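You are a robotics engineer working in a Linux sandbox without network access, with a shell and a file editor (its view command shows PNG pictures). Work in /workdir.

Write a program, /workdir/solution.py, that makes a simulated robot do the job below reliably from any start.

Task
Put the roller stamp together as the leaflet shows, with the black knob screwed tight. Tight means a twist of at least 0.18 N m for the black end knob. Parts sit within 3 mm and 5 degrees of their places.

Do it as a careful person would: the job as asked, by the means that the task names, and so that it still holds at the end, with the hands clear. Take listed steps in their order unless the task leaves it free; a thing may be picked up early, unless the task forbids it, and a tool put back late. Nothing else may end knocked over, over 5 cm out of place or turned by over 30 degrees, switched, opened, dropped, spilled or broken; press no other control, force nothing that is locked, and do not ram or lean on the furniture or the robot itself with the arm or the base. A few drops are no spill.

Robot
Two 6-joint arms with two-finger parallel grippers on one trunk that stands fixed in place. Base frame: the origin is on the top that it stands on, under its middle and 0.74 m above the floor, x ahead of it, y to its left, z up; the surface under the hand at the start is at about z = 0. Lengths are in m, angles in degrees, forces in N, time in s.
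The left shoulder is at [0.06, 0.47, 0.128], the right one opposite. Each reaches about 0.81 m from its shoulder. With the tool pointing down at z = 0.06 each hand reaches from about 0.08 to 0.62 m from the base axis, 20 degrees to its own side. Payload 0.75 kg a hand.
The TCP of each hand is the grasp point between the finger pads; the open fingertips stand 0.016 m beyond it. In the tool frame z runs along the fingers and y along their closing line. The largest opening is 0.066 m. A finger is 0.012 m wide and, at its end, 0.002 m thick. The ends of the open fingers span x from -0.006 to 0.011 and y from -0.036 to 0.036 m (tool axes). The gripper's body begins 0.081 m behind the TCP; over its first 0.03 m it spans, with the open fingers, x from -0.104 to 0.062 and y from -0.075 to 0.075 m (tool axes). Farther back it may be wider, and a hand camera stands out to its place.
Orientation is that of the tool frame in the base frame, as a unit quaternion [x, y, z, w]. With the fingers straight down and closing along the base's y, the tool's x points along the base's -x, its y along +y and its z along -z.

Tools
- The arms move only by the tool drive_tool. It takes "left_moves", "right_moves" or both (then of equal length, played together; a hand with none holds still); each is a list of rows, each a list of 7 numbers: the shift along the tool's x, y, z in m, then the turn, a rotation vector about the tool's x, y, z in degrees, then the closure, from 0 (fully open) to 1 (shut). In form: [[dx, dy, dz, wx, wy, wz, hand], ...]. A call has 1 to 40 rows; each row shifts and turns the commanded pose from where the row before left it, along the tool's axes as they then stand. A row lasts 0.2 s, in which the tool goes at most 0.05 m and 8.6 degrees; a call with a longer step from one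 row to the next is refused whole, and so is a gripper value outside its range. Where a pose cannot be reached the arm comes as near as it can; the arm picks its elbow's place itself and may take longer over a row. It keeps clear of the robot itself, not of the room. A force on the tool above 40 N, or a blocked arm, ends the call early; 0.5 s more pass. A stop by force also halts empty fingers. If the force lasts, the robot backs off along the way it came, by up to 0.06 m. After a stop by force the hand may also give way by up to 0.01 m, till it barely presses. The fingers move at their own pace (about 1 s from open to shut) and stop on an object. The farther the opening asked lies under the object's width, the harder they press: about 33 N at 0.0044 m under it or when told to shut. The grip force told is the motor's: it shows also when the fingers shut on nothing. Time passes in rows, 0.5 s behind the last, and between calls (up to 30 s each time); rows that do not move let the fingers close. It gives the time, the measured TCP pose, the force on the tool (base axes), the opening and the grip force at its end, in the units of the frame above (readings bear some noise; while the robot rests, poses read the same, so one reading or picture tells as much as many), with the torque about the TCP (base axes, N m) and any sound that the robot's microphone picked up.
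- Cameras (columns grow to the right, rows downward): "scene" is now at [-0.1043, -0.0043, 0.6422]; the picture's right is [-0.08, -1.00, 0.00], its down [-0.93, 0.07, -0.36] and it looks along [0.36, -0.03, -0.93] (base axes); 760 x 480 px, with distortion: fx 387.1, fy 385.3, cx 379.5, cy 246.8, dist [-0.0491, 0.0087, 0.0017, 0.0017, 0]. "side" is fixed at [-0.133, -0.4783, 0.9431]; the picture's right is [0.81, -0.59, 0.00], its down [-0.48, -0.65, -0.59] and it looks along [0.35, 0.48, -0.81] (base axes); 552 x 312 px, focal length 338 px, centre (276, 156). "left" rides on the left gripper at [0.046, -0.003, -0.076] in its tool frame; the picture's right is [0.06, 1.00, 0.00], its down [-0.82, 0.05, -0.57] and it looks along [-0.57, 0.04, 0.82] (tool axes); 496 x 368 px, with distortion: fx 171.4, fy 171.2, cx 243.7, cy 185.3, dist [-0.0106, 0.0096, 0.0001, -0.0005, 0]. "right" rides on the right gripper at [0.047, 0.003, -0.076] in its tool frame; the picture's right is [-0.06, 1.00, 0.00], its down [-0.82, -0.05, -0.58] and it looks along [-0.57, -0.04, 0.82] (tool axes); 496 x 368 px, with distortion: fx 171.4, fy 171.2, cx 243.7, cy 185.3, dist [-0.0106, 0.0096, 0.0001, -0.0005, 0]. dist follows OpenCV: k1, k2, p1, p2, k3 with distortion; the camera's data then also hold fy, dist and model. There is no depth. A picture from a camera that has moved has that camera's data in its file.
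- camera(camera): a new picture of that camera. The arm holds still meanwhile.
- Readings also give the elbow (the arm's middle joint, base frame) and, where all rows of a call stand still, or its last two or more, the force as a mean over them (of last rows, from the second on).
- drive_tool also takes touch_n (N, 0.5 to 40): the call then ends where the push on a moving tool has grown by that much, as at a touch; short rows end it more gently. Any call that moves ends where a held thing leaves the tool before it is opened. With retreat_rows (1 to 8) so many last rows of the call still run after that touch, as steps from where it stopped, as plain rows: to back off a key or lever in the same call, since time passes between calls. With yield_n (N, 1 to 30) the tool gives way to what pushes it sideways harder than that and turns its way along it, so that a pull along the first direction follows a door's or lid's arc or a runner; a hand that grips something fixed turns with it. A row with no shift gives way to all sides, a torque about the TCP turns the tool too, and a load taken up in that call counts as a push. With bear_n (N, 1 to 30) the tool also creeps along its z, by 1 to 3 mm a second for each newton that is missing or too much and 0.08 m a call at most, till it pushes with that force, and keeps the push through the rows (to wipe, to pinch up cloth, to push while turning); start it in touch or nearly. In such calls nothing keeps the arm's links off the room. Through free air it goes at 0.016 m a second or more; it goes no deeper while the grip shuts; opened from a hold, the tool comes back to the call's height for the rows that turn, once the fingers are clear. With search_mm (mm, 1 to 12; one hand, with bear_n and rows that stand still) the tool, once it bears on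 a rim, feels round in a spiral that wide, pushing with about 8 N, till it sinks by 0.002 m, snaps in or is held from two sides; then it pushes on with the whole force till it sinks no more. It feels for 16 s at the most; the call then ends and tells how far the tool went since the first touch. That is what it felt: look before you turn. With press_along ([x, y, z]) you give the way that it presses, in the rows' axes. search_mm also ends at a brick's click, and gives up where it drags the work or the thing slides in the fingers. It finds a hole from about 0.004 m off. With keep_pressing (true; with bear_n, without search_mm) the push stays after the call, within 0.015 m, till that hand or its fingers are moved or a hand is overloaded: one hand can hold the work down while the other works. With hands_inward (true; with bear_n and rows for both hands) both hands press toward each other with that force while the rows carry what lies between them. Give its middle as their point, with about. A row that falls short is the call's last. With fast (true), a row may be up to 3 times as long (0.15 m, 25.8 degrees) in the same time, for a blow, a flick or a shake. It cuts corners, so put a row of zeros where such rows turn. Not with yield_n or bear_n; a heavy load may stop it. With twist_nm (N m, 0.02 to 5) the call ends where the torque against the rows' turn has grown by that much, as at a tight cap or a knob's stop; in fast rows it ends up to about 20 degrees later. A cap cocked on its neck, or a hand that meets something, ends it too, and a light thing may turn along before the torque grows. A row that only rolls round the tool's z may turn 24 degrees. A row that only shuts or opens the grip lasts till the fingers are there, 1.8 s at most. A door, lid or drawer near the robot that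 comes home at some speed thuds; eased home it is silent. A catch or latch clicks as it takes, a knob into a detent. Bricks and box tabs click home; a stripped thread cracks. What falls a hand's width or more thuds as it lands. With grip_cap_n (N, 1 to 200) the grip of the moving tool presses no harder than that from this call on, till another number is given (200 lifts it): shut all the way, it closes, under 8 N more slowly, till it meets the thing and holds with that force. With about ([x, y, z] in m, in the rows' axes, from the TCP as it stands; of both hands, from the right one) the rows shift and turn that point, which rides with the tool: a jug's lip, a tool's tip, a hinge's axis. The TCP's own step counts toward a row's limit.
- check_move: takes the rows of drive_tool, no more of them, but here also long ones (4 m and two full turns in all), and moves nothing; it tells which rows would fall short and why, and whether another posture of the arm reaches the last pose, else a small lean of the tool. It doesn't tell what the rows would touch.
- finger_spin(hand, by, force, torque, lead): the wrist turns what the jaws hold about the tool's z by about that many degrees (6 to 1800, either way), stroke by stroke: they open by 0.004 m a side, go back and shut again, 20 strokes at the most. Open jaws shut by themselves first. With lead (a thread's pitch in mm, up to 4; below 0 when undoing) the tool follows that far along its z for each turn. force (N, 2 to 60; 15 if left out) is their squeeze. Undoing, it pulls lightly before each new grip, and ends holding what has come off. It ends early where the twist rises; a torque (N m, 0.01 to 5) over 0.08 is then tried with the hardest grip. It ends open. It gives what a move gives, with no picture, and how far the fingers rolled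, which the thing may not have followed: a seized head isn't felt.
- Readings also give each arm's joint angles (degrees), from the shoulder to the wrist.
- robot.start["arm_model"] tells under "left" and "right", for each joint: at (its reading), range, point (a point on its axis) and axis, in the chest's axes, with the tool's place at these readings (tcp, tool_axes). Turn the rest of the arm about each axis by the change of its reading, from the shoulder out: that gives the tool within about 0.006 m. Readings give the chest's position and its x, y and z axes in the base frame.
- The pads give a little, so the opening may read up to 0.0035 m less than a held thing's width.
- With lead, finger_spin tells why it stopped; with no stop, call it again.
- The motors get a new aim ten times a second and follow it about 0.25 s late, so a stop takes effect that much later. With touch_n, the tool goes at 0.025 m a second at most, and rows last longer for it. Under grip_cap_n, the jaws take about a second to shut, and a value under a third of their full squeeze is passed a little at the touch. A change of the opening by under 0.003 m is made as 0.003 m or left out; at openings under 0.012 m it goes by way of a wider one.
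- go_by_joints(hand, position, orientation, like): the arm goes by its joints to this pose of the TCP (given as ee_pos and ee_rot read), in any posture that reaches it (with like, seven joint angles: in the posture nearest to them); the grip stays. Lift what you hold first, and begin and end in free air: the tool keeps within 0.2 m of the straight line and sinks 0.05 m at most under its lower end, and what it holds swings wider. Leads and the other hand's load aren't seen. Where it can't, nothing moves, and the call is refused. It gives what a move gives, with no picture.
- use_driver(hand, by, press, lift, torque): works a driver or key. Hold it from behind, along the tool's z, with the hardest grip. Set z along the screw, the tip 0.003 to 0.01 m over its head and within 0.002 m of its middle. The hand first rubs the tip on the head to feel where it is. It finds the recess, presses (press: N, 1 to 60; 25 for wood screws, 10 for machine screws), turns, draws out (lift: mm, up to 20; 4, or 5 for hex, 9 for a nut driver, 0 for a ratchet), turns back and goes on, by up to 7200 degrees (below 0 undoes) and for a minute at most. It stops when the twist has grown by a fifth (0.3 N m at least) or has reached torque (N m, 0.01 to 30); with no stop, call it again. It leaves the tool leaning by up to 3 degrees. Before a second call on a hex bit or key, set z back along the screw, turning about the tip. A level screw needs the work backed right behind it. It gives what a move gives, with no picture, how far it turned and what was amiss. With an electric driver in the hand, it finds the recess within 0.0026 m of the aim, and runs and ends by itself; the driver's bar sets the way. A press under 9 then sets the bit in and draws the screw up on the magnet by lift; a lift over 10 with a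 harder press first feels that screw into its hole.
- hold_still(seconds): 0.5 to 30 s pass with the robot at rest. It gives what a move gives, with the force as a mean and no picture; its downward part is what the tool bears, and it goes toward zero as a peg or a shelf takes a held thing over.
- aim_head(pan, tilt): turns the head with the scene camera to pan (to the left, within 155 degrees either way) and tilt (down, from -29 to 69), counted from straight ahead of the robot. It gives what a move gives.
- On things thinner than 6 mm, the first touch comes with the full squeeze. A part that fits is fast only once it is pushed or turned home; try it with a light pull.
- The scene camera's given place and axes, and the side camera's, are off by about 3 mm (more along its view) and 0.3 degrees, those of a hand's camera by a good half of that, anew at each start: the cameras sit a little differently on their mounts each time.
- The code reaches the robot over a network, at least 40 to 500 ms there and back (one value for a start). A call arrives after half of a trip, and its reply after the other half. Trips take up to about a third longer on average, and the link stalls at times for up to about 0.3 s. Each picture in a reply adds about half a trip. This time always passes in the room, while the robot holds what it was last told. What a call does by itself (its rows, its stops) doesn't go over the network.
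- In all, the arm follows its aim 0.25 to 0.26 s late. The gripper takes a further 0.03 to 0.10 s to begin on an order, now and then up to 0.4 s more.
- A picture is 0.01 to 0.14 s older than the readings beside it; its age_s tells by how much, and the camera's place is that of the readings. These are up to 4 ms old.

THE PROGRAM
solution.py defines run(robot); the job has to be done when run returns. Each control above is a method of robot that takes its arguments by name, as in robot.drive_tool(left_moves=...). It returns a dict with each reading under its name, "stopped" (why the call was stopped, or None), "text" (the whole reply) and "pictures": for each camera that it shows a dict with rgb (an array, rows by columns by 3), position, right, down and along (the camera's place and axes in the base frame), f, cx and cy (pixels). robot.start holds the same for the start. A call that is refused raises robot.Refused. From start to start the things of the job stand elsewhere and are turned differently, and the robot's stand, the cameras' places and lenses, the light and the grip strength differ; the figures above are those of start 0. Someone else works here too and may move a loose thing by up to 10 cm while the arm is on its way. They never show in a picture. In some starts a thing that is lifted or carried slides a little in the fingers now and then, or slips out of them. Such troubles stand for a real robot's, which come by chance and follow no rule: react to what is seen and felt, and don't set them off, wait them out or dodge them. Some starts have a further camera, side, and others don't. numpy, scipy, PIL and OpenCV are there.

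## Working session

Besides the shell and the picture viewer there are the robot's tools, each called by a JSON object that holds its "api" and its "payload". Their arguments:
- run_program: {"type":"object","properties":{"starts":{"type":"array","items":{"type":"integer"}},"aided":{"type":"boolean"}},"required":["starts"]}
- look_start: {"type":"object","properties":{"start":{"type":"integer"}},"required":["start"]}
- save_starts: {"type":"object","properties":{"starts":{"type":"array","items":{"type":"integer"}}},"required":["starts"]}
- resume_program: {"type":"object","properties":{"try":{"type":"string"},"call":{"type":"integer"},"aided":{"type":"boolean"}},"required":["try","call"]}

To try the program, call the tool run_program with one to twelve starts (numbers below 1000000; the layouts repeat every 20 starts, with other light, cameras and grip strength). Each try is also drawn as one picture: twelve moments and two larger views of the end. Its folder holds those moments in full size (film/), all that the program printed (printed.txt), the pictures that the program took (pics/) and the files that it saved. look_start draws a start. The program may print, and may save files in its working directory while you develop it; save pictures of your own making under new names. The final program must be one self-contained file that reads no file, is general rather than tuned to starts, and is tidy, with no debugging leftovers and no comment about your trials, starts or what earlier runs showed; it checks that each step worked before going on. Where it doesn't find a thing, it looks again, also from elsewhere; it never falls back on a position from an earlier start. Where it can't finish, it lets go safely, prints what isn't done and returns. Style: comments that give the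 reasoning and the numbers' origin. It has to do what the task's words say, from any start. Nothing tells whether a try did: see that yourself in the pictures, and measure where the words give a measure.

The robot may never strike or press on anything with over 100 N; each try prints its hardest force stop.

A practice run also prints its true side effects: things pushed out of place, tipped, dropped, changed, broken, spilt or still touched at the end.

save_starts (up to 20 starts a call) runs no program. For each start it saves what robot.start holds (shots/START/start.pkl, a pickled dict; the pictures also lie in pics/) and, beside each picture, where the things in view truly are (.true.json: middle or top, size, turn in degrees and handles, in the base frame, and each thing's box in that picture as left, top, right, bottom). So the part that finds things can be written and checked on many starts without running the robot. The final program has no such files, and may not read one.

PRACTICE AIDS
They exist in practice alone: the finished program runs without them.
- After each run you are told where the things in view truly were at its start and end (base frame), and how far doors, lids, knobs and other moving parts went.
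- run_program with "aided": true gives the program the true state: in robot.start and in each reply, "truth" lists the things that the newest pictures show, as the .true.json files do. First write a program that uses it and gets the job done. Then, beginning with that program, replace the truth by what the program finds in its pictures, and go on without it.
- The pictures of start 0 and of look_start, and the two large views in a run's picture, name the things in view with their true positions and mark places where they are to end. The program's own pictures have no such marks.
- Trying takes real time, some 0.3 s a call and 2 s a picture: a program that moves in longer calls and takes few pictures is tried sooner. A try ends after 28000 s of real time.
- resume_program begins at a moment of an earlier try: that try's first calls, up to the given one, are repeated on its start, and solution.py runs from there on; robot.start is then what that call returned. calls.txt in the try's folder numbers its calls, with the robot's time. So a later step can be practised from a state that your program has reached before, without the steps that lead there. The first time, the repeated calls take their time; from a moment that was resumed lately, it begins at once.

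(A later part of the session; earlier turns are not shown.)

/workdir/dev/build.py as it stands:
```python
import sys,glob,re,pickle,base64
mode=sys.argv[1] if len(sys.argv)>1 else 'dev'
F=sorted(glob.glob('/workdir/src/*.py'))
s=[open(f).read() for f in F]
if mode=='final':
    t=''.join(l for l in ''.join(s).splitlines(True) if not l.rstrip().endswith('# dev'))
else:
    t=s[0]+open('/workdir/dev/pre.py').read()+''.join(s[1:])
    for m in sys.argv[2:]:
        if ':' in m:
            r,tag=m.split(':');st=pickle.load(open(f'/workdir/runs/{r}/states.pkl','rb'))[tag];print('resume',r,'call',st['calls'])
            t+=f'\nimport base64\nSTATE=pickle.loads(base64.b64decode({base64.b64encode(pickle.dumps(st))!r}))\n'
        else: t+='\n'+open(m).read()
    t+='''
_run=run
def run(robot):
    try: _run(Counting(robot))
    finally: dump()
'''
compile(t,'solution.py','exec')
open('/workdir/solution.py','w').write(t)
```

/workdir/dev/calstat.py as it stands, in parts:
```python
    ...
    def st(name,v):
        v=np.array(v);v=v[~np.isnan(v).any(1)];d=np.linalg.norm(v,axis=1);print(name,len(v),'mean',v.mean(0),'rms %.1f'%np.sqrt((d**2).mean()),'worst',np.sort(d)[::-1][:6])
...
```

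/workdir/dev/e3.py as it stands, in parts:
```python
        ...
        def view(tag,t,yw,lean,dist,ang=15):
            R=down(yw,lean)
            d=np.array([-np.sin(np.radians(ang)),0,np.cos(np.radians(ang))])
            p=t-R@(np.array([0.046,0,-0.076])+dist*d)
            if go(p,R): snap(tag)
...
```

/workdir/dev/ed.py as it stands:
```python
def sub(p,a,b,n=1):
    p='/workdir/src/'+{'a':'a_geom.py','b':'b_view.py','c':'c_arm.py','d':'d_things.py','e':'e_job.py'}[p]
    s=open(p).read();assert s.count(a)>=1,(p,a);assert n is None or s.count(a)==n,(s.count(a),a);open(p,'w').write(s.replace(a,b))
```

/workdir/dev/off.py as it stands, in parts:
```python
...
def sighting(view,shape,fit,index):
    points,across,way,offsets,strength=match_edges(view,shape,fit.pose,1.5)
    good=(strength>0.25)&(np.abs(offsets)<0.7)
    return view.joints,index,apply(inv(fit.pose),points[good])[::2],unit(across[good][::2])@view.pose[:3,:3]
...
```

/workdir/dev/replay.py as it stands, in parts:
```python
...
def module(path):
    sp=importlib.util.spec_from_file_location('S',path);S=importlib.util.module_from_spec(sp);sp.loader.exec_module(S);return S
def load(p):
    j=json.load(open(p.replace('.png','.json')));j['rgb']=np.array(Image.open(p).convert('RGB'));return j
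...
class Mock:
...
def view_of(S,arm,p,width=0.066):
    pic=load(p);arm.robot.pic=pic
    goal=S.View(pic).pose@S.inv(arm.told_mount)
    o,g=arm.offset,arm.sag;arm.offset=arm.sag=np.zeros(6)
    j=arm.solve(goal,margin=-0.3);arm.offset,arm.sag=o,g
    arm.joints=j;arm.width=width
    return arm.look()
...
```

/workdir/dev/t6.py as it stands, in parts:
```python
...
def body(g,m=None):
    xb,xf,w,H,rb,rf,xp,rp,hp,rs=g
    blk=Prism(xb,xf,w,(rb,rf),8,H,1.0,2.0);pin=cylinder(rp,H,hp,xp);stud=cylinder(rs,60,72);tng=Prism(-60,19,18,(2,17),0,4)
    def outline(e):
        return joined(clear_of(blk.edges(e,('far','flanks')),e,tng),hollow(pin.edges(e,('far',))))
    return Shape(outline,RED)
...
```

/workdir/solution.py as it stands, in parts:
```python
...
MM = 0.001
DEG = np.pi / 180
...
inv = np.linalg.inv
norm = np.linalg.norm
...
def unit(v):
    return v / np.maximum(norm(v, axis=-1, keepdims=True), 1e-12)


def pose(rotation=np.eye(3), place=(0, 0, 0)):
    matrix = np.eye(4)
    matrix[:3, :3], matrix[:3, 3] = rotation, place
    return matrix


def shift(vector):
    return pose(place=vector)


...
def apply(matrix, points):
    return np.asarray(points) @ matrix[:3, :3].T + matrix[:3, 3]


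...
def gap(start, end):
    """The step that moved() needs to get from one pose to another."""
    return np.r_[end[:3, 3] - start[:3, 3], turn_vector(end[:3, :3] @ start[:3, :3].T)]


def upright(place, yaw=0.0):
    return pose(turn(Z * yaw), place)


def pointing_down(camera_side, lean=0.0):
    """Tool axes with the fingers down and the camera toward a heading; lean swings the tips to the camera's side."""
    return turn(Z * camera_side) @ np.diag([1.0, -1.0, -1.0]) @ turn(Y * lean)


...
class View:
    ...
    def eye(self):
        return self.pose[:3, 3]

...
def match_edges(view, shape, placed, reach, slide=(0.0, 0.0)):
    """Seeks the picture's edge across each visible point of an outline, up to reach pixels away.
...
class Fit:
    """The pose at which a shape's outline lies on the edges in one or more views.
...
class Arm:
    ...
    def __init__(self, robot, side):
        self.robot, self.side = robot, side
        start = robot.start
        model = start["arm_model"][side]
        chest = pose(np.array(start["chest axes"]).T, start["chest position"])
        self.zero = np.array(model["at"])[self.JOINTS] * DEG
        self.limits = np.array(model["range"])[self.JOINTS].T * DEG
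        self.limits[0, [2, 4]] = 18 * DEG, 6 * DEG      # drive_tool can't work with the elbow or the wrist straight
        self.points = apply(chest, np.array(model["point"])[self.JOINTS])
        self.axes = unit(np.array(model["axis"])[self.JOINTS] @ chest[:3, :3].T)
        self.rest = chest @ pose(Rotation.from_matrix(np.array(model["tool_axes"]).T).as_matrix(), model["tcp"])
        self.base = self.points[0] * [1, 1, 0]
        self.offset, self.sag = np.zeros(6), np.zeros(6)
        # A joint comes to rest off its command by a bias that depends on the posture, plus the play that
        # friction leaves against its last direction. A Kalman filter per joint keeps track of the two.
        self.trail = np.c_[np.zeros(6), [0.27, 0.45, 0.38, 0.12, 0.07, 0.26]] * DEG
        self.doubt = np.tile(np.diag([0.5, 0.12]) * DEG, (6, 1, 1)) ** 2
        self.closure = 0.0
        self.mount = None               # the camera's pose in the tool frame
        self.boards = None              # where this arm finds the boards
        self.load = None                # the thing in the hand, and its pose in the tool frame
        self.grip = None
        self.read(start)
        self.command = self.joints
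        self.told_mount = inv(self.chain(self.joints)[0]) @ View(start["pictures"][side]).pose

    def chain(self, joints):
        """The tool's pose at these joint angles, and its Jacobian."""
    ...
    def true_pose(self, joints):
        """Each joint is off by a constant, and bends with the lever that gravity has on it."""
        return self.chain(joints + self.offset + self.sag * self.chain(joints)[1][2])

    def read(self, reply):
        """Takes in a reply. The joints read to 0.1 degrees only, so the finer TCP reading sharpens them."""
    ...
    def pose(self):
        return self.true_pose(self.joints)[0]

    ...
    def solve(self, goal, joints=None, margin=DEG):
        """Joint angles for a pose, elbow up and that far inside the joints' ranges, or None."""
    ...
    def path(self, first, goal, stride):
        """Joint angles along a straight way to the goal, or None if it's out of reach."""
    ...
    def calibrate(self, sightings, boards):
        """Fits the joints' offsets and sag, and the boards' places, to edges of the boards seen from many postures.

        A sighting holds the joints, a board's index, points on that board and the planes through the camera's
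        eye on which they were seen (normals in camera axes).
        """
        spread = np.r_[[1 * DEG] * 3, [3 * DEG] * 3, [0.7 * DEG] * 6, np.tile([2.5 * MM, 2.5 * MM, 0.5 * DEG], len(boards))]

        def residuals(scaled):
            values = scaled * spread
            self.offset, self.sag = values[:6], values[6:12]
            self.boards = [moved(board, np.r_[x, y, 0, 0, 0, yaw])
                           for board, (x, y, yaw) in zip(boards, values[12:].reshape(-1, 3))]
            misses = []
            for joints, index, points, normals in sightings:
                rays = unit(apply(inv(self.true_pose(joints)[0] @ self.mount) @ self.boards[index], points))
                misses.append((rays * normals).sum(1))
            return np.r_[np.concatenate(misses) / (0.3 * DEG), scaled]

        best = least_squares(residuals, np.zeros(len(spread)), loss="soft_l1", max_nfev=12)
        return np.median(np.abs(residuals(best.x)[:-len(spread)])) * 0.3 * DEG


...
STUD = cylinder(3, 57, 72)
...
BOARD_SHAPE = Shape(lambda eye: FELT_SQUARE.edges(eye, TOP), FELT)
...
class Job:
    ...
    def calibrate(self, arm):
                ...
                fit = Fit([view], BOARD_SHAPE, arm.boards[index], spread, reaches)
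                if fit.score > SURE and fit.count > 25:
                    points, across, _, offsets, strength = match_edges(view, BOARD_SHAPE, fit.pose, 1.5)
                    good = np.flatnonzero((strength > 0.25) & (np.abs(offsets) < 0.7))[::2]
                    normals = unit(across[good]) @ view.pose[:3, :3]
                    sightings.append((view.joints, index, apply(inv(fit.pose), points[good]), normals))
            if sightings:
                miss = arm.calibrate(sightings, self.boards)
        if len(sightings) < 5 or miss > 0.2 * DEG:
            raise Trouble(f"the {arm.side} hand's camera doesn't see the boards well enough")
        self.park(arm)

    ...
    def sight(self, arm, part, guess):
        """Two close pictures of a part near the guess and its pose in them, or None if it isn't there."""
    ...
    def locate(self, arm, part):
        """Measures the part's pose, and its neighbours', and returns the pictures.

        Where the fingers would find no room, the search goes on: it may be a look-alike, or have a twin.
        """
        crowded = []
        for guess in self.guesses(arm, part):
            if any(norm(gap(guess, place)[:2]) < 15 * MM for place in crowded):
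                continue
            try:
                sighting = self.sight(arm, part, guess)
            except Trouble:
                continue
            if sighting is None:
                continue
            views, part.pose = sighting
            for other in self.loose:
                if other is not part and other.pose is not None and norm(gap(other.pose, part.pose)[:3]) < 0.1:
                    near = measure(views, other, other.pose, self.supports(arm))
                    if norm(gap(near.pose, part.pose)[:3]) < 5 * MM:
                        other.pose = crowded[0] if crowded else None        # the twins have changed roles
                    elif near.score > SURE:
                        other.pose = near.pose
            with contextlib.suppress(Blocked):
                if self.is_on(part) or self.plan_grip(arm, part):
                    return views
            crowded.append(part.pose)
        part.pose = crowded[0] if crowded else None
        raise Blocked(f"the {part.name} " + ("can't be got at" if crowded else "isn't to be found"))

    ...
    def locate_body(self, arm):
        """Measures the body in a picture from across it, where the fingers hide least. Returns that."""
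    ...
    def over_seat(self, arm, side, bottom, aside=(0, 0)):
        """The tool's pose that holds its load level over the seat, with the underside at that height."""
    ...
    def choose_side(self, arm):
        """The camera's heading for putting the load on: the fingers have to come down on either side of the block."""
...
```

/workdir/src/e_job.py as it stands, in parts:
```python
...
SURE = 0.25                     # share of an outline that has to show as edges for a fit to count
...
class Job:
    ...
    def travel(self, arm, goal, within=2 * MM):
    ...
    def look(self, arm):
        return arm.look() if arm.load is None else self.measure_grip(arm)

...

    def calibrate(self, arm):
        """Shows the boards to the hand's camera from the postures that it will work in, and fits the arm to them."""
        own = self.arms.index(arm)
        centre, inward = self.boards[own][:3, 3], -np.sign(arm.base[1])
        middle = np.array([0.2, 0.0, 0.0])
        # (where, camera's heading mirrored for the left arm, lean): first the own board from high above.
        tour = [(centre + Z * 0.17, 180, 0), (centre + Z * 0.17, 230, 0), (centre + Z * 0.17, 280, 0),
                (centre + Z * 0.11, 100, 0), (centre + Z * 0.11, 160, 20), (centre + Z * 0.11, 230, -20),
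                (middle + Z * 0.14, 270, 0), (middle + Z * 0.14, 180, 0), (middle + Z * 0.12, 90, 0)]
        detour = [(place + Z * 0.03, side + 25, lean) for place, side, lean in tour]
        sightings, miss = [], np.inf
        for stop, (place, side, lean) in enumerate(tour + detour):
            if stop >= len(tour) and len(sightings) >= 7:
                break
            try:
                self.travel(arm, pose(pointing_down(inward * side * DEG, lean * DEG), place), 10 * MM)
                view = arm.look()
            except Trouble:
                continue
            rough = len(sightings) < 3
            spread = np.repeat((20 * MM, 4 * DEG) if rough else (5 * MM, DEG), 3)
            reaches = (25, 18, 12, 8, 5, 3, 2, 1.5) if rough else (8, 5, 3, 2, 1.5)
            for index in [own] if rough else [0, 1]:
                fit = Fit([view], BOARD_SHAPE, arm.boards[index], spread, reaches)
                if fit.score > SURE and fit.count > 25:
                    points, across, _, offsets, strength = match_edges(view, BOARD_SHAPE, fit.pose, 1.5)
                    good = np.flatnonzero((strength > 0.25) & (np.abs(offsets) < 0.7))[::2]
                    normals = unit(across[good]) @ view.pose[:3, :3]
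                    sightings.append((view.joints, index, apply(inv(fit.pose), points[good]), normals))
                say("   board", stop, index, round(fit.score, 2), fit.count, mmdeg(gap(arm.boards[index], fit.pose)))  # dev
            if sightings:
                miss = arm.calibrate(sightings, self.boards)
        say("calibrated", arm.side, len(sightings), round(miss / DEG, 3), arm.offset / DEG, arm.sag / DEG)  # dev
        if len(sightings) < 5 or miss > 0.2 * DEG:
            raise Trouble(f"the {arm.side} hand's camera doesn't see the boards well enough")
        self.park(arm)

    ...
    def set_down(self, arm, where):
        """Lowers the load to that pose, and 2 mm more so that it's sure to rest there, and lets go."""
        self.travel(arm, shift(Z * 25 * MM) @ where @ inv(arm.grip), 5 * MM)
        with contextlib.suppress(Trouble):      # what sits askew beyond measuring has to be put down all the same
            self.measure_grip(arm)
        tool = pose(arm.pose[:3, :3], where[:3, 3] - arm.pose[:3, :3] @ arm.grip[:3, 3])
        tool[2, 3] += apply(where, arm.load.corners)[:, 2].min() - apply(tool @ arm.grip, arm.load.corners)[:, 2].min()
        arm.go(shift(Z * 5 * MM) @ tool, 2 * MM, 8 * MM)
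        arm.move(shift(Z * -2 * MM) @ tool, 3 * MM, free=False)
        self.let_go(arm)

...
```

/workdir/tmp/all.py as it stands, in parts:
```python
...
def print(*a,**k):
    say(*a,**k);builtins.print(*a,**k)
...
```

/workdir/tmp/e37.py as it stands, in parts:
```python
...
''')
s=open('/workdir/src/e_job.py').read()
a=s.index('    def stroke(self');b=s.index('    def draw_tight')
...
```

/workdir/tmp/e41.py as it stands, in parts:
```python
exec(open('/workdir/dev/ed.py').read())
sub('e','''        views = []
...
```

View /workdir/tmp/a.png

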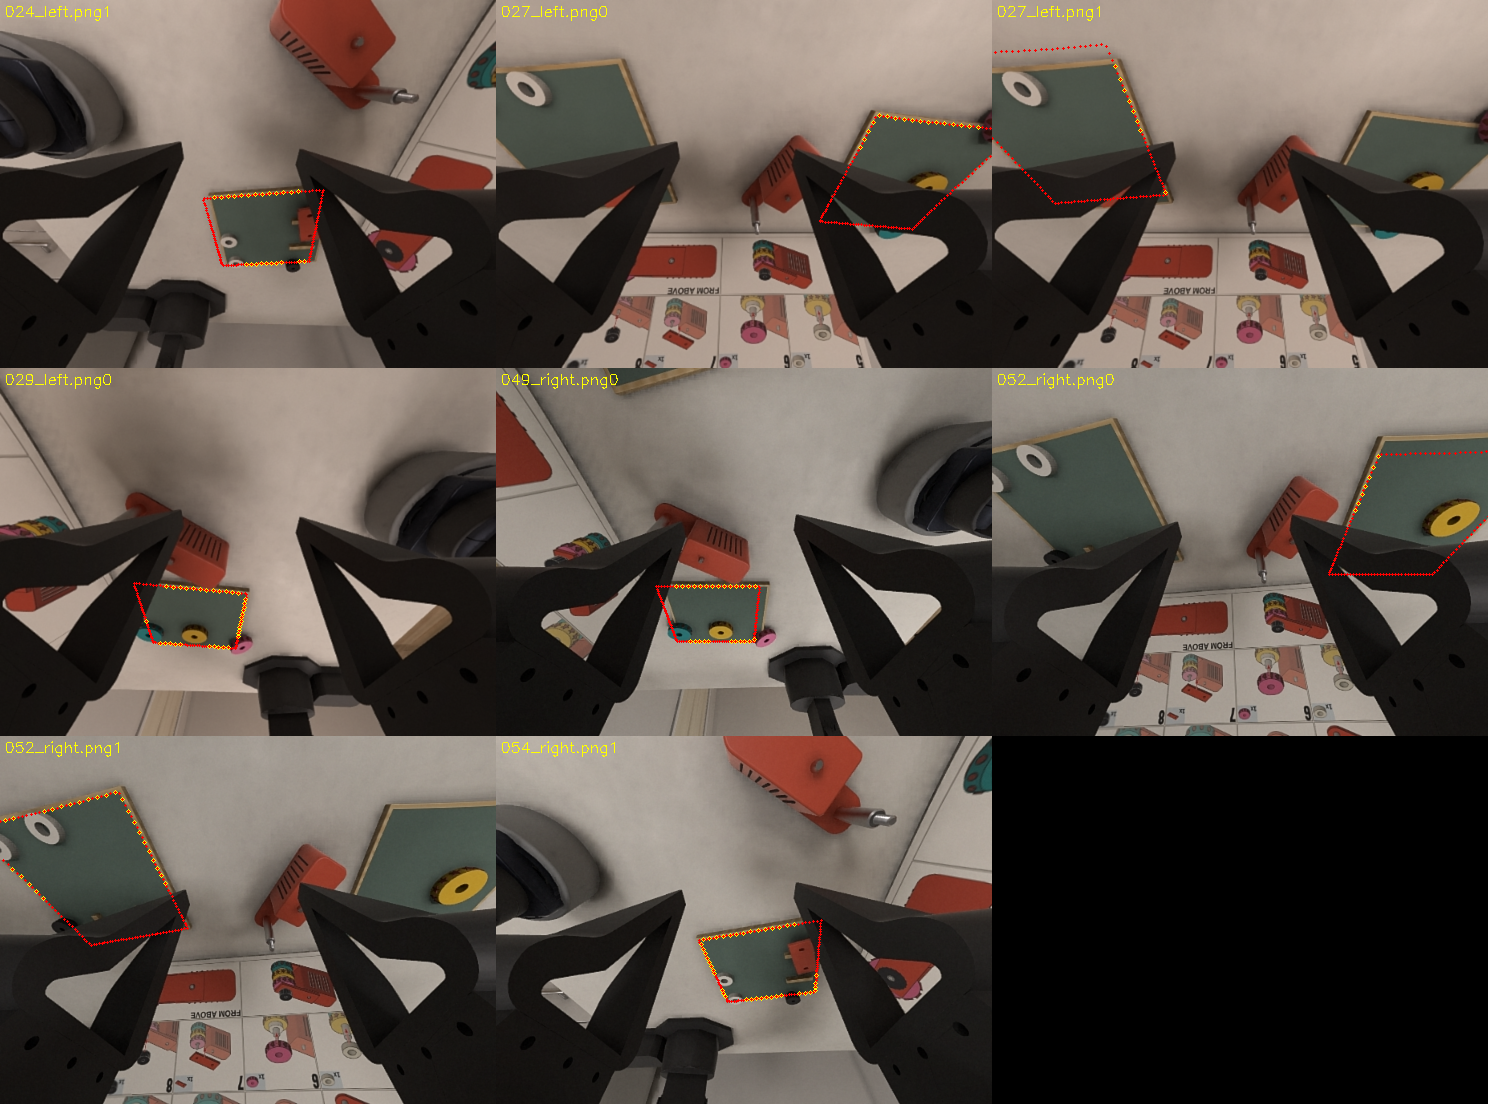

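```bash
cd /workdir && cat > tmp/e42.py <<'E'
exec(open('/workdir/dev/ed.py').read())
sub('e','''    def calibrate(self, arm):
        """Shows the boards to the hand's camera from the postures that it will work in, and fits the arm to them."""
        own = self.arms.index(arm)
        centre, inward = self.boards[own][:3, 3], -np.sign(arm.base[1])
''','''    def show_boards(self, arm, view, sightings):
        """Adds the boards' edges in this view to the sightings and refits the arm. Returns the angle left over.

        Until the far board has been sighted, an error of the shoulder's joint can put it 3 cm from where it's expected.
        """
        ways = np.array([0 * X, X, -X, Y, -Y]) * 15 * MM
        for index in [self.arms.index(arm)] if len(sightings) < 3 else [0, 1]:
            board = arm.boards[index]
            fits = [Fit([view], BOARD_SHAPE, board, np.repeat([5 * MM, DEG], 3))]
            if sum(sighting[1] == index for sighting in sightings) < 3:
                spread = np.repeat([20 * MM, 4 * DEG] if len(sightings) < 3 else [12 * MM, DEG], 3)
                fits += [Fit([view], BOARD_SHAPE, board, spread, (25, 18, 12, 8, 5, 3, 2, 1.5), shift(way) @ board)
                         for way in ways]
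            fit = max(fits, key=lambda fit: fit.score * (fit.count > 25))
            if fit.score > SURE and fit.count > 25:
                points, across, _, offsets, strength = match_edges(view, BOARD_SHAPE, fit.pose, 1.5)
                good = np.flatnonzero((strength > 0.25) & (np.abs(offsets) < 0.7))[::2]
                normals = unit(across[good]) @ view.pose[:3, :3]
                sightings.append((view.joints, index, apply(inv(fit.pose), points[good]), normals))
        return arm.calibrate(sightings, self.boards) if sightings else np.inf

    def calibrate(self, arm):
        """Shows the boards to the hand's camera from the postures that it will work in, and fits the arm to them."""
        centre, inward = self.boards[self.arms.index(arm)][:3, 3], -np.sign(arm.base[1])
''')
s=open('/workdir/src/e_job.py').read()
a=s.index("            try:\n                self.travel(arm, pose(pointing_down(inward");b=s.index("        if len(sightings) < 5 or miss")
print(s[a:b])
sub('e',s[a:b],'''            with contextlib.suppress(Trouble):
                self.travel(arm, pose(pointing_down(inward * side * DEG, lean * DEG), place), 10 * MM)
                miss = self.show_boards(arm, arm.look(), sightings)
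''')
sub('c','''            return np.r_[np.concatenate(misses) / (0.3 * DEG), scaled]

        best = least_squares(residuals, np.zeros(len(spread)), loss="soft_l1", max_nfev=12)
''','''            misses = np.concatenate(misses) / (0.3 * DEG)
            # Large misses count less than their square, so that a stray edge can't pull the fit over.
            return np.r_[misses / (1 + misses ** 2) ** 0.25, scaled]

        best = least_squares(residuals, np.zeros(len(spread)), method="lm", ftol=1e-5)
''')
E
python tmp/e42.py && python dev/build.py final && cp solution.py tmp/v42.py && time python dev/calstat.py tmp/v42.py v | grep -E '4000|7040|^[a-zA-Z]'
```

```text
            try:
                self.travel(arm, pose(pointing_down(inward * side * DEG, lean * DEG), place), 10 * MM)
                view = arm.look()
            except Trouble:
                continue
            rough = len(sightings) < 3
            spread = np.repeat((20 * MM, 4 * DEG) if rough else (5 * MM, DEG), 3)
            reaches = (25, 18, 12, 8, 5, 3, 2, 1.5) if rough else (8, 5, 3, 2, 1.5)
            for index in [own] if rough else [0, 1]:
                fit = Fit([view], BOARD_SHAPE, arm.boards[index], spread, reaches)
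                if fit.score > SURE and fit.count > 25:
                    points, across, _, offsets, strength = match_edges(view, BOARD_SHAPE, fit.pose, 1.5)
                    good = np.flatnonzero((strength > 0.25) & (np.abs(offsets) < 0.7))[::2]
                    normals = unit(across[good]) @ view.pose[:3, :3]
                    sightings.append((view.joints, index, apply(inv(fit.pose), points[good]), normals))
                say("   board", stop, index, round(fit.score, 2), fit.count, mmdeg(gap(arm.boards[index], fit.pose)))  # dev
            if sightings:
                miss = arm.calibrate(sightings, self.boards)
        say("calibrated", arm.side, len(sightings), round(miss / DEG, 3), arm.offset / DEG, arm.sag / DEG)  # dev

038 4000 sc [ 0.2  8.3  0.5  9.1] L [ 5.1  4.1  3.4  4.2] 10 2 0.10 R [-2.   3.9 -5.1  2.2] 10 2 0.10 body L [ 5.4  3.2] R [-2.5  1.6]
046 4000 sc [ 0.3  8.3  0.6  9.1] L [ 5.   4.2  3.4  4.5] 10 2 0.10 R [-2.   4.2 -4.8  2.7] 10 2 0.08 body L [ 5.1  3.3] R [-2.5  1.8]
046 7040 sc [  9.6  11.4   8.4   7.5] L [  8.2   6.1  11.1   5.2] 10 2 0.06 R [ 5.9  4.1  0.2  1. ] 10 2 0.04 body L [ 10.6   4.7] R [ 4.7  1. ]
scene 98 mean [ 1.1  1.7] rms 5.5 worst [ 14.9  12.5  11.3  11.2   9.9   9.3]
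L own 48 mean [ 0.7  1.1] rms 4.1 worst [ 10.2   6.6   6.6   6.5   6.    5.8]
L other 50 mean [ 1.6  0.7] rms 4.3 worst [ 12.3   9.7   7.9   6.7   6.2   6. ]
R own 50 mean [ 0.3 -0.1] rms 3.7 worst [ 8.7  8.1  7.5  6.9  6.   5.7]
R other 48 mean [ 0.7  1.1] rms 3.8 worst [ 8.2  7.2  6.8  6.5  5.6  5.5]
body L 49 mean [ 1.3  0.7] rms 4.0 worst [ 11.6   6.3   6.3   6.1   5.5   5.4]
body R 49 mean [ 0.5 -0.1] rms 3.2 worst [ 7.8  7.3  6.2  6.1  5.9  5.5]
body L-R 49 mean [ 0.8  0.8] rms 4.0 worst [ 8.   7.7  7.   6.7  5.8  5.3]
miss mean 0.050 max 0.104 sightings 9.51 time 4.256769542694092
real	3m36.228s
user	6m58.701s
sys	0m1.675s
```

```bash
cd /workdir && cat > tmp/e43.py <<'E'
exec(open('/workdir/dev/ed.py').read())
sub('c','''        self.offset, self.sag = np.zeros(6), np.zeros(6)
''','''        self.offset, self.sag, self.origin = np.zeros(6), np.zeros(6), np.eye(4)
''')
sub('c','''        return self.chain(joints + self.offset + self.sag * self.chain(joints)[1][2])
''','''        tool, jacobian = self.chain(joints + self.offset + self.sag * self.chain(joints)[1][2])
        return self.origin @ tool, jacobian
''')
sub('c','''        eye on which they were seen (normals in camera axes).
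        """
        spread = np.r_[[1 * DEG] * 3, [3 * DEG] * 3, [0.7 * DEG] * 6, np.tile([2.5 * MM, 2.5 * MM, 0.5 * DEG], len(boards))]
''','''        eye on which they were seen (normals in camera axes). The whole arm may shift, too: both arms then
        have the boards, and all between them, where the head's camera has them.
        """
        spread = np.r_[[1 * DEG] * 3, [3 * DEG] * 3, [0.7 * DEG] * 6, [10 * MM] * 2,
                       np.tile([2.5 * MM, 2.5 * MM, 0.5 * DEG], len(boards))]
''')
sub('c','''            self.offset, self.sag = values[:6], values[6:12]
''','''            self.offset, self.sag, self.origin = values[:6], values[6:12], shift([*values[12:14], 0])
''')
sub('c','values[12:].reshape(-1, 3)','values[14:].reshape(-1, 3)')
sub('e','''            try:
                sighting = self.sight(arm, part, guess)
''','''            try:
                # Whether it's on already can only be told if the same arm has measured the body, too.
                if norm(gap(self.body.pose @ part.seat, guess)[:2]) < 25 * MM:
                    self.locate_body(arm)
                sighting = self.sight(arm, part, guess)
''')
E
python tmp/e43.py && sed -i 's/o,g=arm.offset,arm.sag;arm.offset=arm.sag=np.zeros(6)/o,g,og=arm.offset,arm.sag,getattr(arm,"origin",None);arm.offset=arm.sag=np.zeros(6);arm.origin=np.eye(4)/; s/arm.offset,arm.sag=o,g/arm.offset,arm.sag,arm.origin=o,g,og/' dev/replay.py && cat >> dev/calstat.py <<'E'
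    st('body L-scene',[o['left']['body']-np.nanmean(o['scene'],0) for o in O]);st('body R-scene',[o['right']['body']-np.nanmean(o['scene'],0) for o in O])
E
grep -n "offset\|sag" dev/pre.py; python dev/build.py final && cp solution.py tmp/v43.py && time python dev/calstat.py tmp/v43.py v | grep -E '4000|7040|7057|^[a-zA-Z]'
```

```text
038 4000 sc [ 0.2  8.3  0.5  9.1] L [ 0.1  9.1  1.1  8.1] 10 2 0.12 R [ 0.2  8.9 -0.1  8.1] 10 2 0.10 body L [ 1.5  7.7] R [ 0.9  7.2]
046 4000 sc [ 0.3  8.3  0.6  9.1] L [ 0.3  9.1  1.2  8.2] 10 2 0.10 R [ 0.1  8.9  0.2  8.2] 10 2 0.09 body L [ 1.4  7.6] R [ 0.8  7.2]
046 7040 sc [  9.6  11.4   8.4   7.5] L [ 8.3  9.9  9.6  8.7] 10 2 0.06 R [  8.7  10.    8.3   8.4] 10 2 0.03 body L [ 10.1   8.5] R [ 9.4  8. ]
046 7057 sc [ 0.8  9.2 -0.6 12.5] L [-0.  10.3 -0.3 10.8] 9 1 0.02 R [ 0.8 10.4 -0.8 10.6] 9 2 0.08 body L [-0.1 10.6] R [-0.2 10.2]
scene 98 mean [ 1.1  1.7] rms 5.5 worst [ 14.9  12.5  11.3  11.2   9.9   9.3]
L own 48 mean [ 0.9  1.9] rms 5.1 worst [ 12.9  10.3   9.1   9.1   8.2   8. ]
L other 50 mean [ 1.3  1.4] rms 5.4 worst [ 13.   10.8  10.7   8.3   8.2   7.9]
R own 50 mean [ 1.   1.2] rms 5.1 worst [ 11.8  10.7  10.4   8.2   8.1   7.7]
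R other 48 mean [ 1.2  2.2] rms 5.4 worst [ 13.3  10.4   8.9   8.9   8.6   8.2]
body L 49 mean [ 1.   1.5] rms 5.1 worst [ 13.2  10.6   8.9   7.8   7.7   7.6]
body R 49 mean [ 1.   1.1] rms 4.9 worst [ 12.3  10.2   8.7   7.9   7.3   7.3]
body L-R 49 mean [ 0.   0.4] rms 0.8 worst [ 1.6  1.5  1.4  1.4  1.3  1.3]
miss mean 0.049 max 0.118 sightings 9.52 time 4.28309549331665
body L-scene 49 mean [-0.1 -0.1] rms 1.0 worst [ 2.3  1.9  1.7  1.7  1.6  1.6]
body R-scene 49 mean [-0.1 -0.5] rms 1.0 worst [ 1.9  1.7  1.7  1.6  1.5  1.5]
real	3m35.867s
user	7m0.912s
sys	0m1.552s
```

```bash
cd /workdir && cat > tmp/reach.py <<'E'
import sys;sys.path.insert(0,'/workdir/dev')
from replay import *
S=module('/workdir/solution.py');DEG=S.DEG;MM=S.MM
start=pickle.load(open('/workdir/shots/7057/start.pkl','rb'))
job=S.Job(Mock(start))
for a in job.arms: a.joints=a.solve(S.pose(S.pointing_down(np.pi),a.base+[0.3,0,0.22]))
for arm,part in((job.left,job.loose[0]),(job.right,job.loose[1]),(job.right,job.plate)):
    print(arm.side,part.name)
    arm.load=part;arm.grip=S.shift([S.PAD,0,S.TIP-part.reaches[0]])@S.inv(S.pose(S.pointing_down(0),part.waist))
    for x in(0.18,0.19,0.21,0.22,0.23):
        row=[]
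        for y in np.arange(-0.09,0.051,0.01):
            job.body.pose=S.upright((x,y,0),-100*DEG)
            try:
                side=job.choose_side(arm);j=arm.solve(job.over_seat(arm,side,S.STUD.top+10*MM));row.append('%4d'%round(j[2]/DEG))
            except Exception as e: row.append('   -')
        print(' x',x,''.join(row))
    arm.load=None
print('      y',''.join('%4d'%round(y*1000) for y in np.arange(-0.09,0.051,0.01)))
E
python tmp/reach.py
```

```text
left teal wheel
 x 0.18   33  41  44  49  54  59  63  67  71  74  77  80  83  86  89
 x 0.19    -  39  42  48  53  58  62  66  70  73  76  79  82  85  88
 x 0.21    -  35  38  45  51  55  60  64  68  71  74  78  81  84  86
 x 0.22    -  33  41  43  49  54  59  63  66  70  73  77  80  83  85
 x 0.23    -   -  38  41  47  53  57  61  65  69  72  75  78  81  84
right first spacer
 x 0.18  101  98  96  93  91  88  85  82  79  76  73  69  66  62  57
 x 0.19  100  97  95  92  90  87  84  81  78  75  72  68  65  61  56
 x 0.21   98  96  93  91  88  85  83  80  77  73  70  66  62  58  54
 x 0.22   97  95  92  90  87  84  81  79  75  72  69  65  61  57  52
 x 0.23   96  94  91  89  86  83  80  77  74  71  68  64  60  56  51
right side plate
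 x 0.18   92  89  87  84  81  78  75  71  68  64  60  55  50  45  38
 x 0.19   91  89  86  83  80  77  74  70  67  63  59  54  49  43  36
 x 0.21   89  87  84  81  78  75  72  68  64  61  56  51  46  40   -
 x 0.22   90  86  83  80  77  74  71  67  63  59  55  50  44  37   -
 x 0.23   89  86  84  79  76  73  69  66  62  58  53  48  42  35   -
      y  -90 -80 -70 -60 -50 -40 -30 -20 -10   0  10  20  30  40  50
```

```bash
cd /workdir && python - <<'E'
exec(open('/workdir/dev/ed.py').read())
sub('e','miss > 0.2 * DEG','miss > 0.25 * DEG')
E
python dev/build.py final && python tmp/unused.py; awk 'length>125' solution.py | wc -l; cp solution.py tmp/final_047.py; diff tmp/final_046.py solution.py
```

```text
unused def run
undefined []
0
415c415
<         self.offset, self.sag = np.zeros(6), np.zeros(6)
---
>         self.offset, self.sag, self.origin = np.zeros(6), np.zeros(6), np.eye(4)
442c442,443
<         return self.chain(joints + self.offset + self.sag * self.chain(joints)[1][2])
---
>         tool, jacobian = self.chain(joints + self.offset + self.sag * self.chain(joints)[1][2])
>         return self.origin @ tool, jacobian
603c604,605
<         eye on which they were seen (normals in camera axes).
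---
>         eye on which they were seen (normals in camera axes). The whole arm may shift, too: both arms then
>         have the boards, and all between them, where the head's camera has them.
605c607,608
<         spread = np.r_[[1 * DEG] * 3, [3 * DEG] * 3, [0.7 * DEG] * 6, np.tile([2.5 * MM, 2.5 * MM, 0.5 * DEG], len(boards))]
---
>         spread = np.r_[[1 * DEG] * 3, [3 * DEG] * 3, [0.7 * DEG] * 6, [10 * MM] * 2,
>                        np.tile([2.5 * MM, 2.5 * MM, 0.5 * DEG], len(boards))]
609c612
<             self.offset, self.sag = values[:6], values[6:12]
---
>             self.offset, self.sag, self.origin = values[:6], values[6:12], shift([*values[12:14], 0])
611c614
<                            for board, (x, y, yaw) in zip(boards, values[12:].reshape(-1, 3))]
---
>                            for board, (x, y, yaw) in zip(boards, values[14:].reshape(-1, 3))]
616c619,621
<             return np.r_[np.concatenate(misses) / (0.3 * DEG), scaled]
---
>             misses = np.concatenate(misses) / (0.3 * DEG)
>             # Large misses count less than their square, so that a stray edge can't pull the fit over.
>             return np.r_[misses / (1 + misses ** 2) ** 0.25, scaled]
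618c623
<         best = least_squares(residuals, np.zeros(len(spread)), loss="soft_l1", max_nfev=12)
---
>         best = least_squares(residuals, np.zeros(len(spread)), method="lm", ftol=1e-5)
1150a1156,1176
>     def show_boards(self, arm, view, sightings):
>         """Adds the boards' edges in this view to the sightings and refits the arm. Returns the angle left over.
> 
>         Until the far board has been sighted, an error of the shoulder's joint can put it 3 cm from where it's expected.
>         """
>         ways = np.array([0 * X, X, -X, Y, -Y]) * 15 * MM
>         for index in [self.arms.index(arm)] if len(sightings) < 3 else [0, 1]:
>             board = arm.boards[index]
>             fits = [Fit([view], BOARD_SHAPE, board, np.repeat([5 * MM, DEG], 3))]
>             if sum(sighting[1] == index for sighting in sightings) < 3:
>                 spread = np.repeat([20 * MM, 4 * DEG] if len(sightings) < 3 else [12 * MM, DEG], 3)
>                 fits += [Fit([view], BOARD_SHAPE, board, spread, (25, 18, 12, 8, 5, 3, 2, 1.5), shift(way) @ board)
>                          for way in ways]
>             fit = max(fits, key=lambda fit: fit.score * (fit.count > 25))
>             if fit.score > SURE and fit.count > 25:
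>                 points, across, _, offsets, strength = match_edges(view, BOARD_SHAPE, fit.pose, 1.5)
>                 good = np.flatnonzero((strength > 0.25) & (np.abs(offsets) < 0.7))[::2]
>                 normals = unit(across[good]) @ view.pose[:3, :3]
>                 sightings.append((view.joints, index, apply(inv(fit.pose), points[good]), normals))
>         return arm.calibrate(sightings, self.boards) if sightings else np.inf
> 
1153,1154c1179
<         own = self.arms.index(arm)
<         centre, inward = self.boards[own][:3, 3], -np.sign(arm.base[1])
---
>         centre, inward = self.boards[self.arms.index(arm)][:3, 3], -np.sign(arm.base[1])
1165c1190
<             try:
---
>             with contextlib.suppress(Trouble):
1167,1182c1192,1193
<                 view = arm.look()
<             except Trouble:
<                 continue
<             rough = len(sightings) < 3
<             spread = np.repeat((20 * MM, 4 * DEG) if rough else (5 * MM, DEG), 3)
<             reaches = (25, 18, 12, 8, 5, 3, 2, 1.5) if rough else (8, 5, 3, 2, 1.5)
<             for index in [own] if rough else [0, 1]:
<                 fit = Fit([view], BOARD_SHAPE, arm.boards[index], spread, reaches)
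<                 if fit.score > SURE and fit.count > 25:
<                     points, across, _, offsets, strength = match_edges(view, BOARD_SHAPE, fit.pose, 1.5)
<                     good = np.flatnonzero((strength > 0.25) & (np.abs(offsets) < 0.7))[::2]
<                     normals = unit(across[good]) @ view.pose[:3, :3]
<                     sightings.append((view.joints, index, apply(inv(fit.pose), points[good]), normals))
<             if sightings:
<                 miss = arm.calibrate(sightings, self.boards)
<         if len(sightings) < 5 or miss > 0.2 * DEG:
---
>                 miss = self.show_boards(arm, arm.look(), sightings)
>         if len(sightings) < 5 or miss > 0.25 * DEG:
1228a1240,1242
>                 # Whether it's on already can only be told if the same arm has measured the body, too.
>                 if norm(gap(self.body.pose @ part.seat, guess)[:2]) < 25 * MM:
>                     self.locate_body(arm)
```

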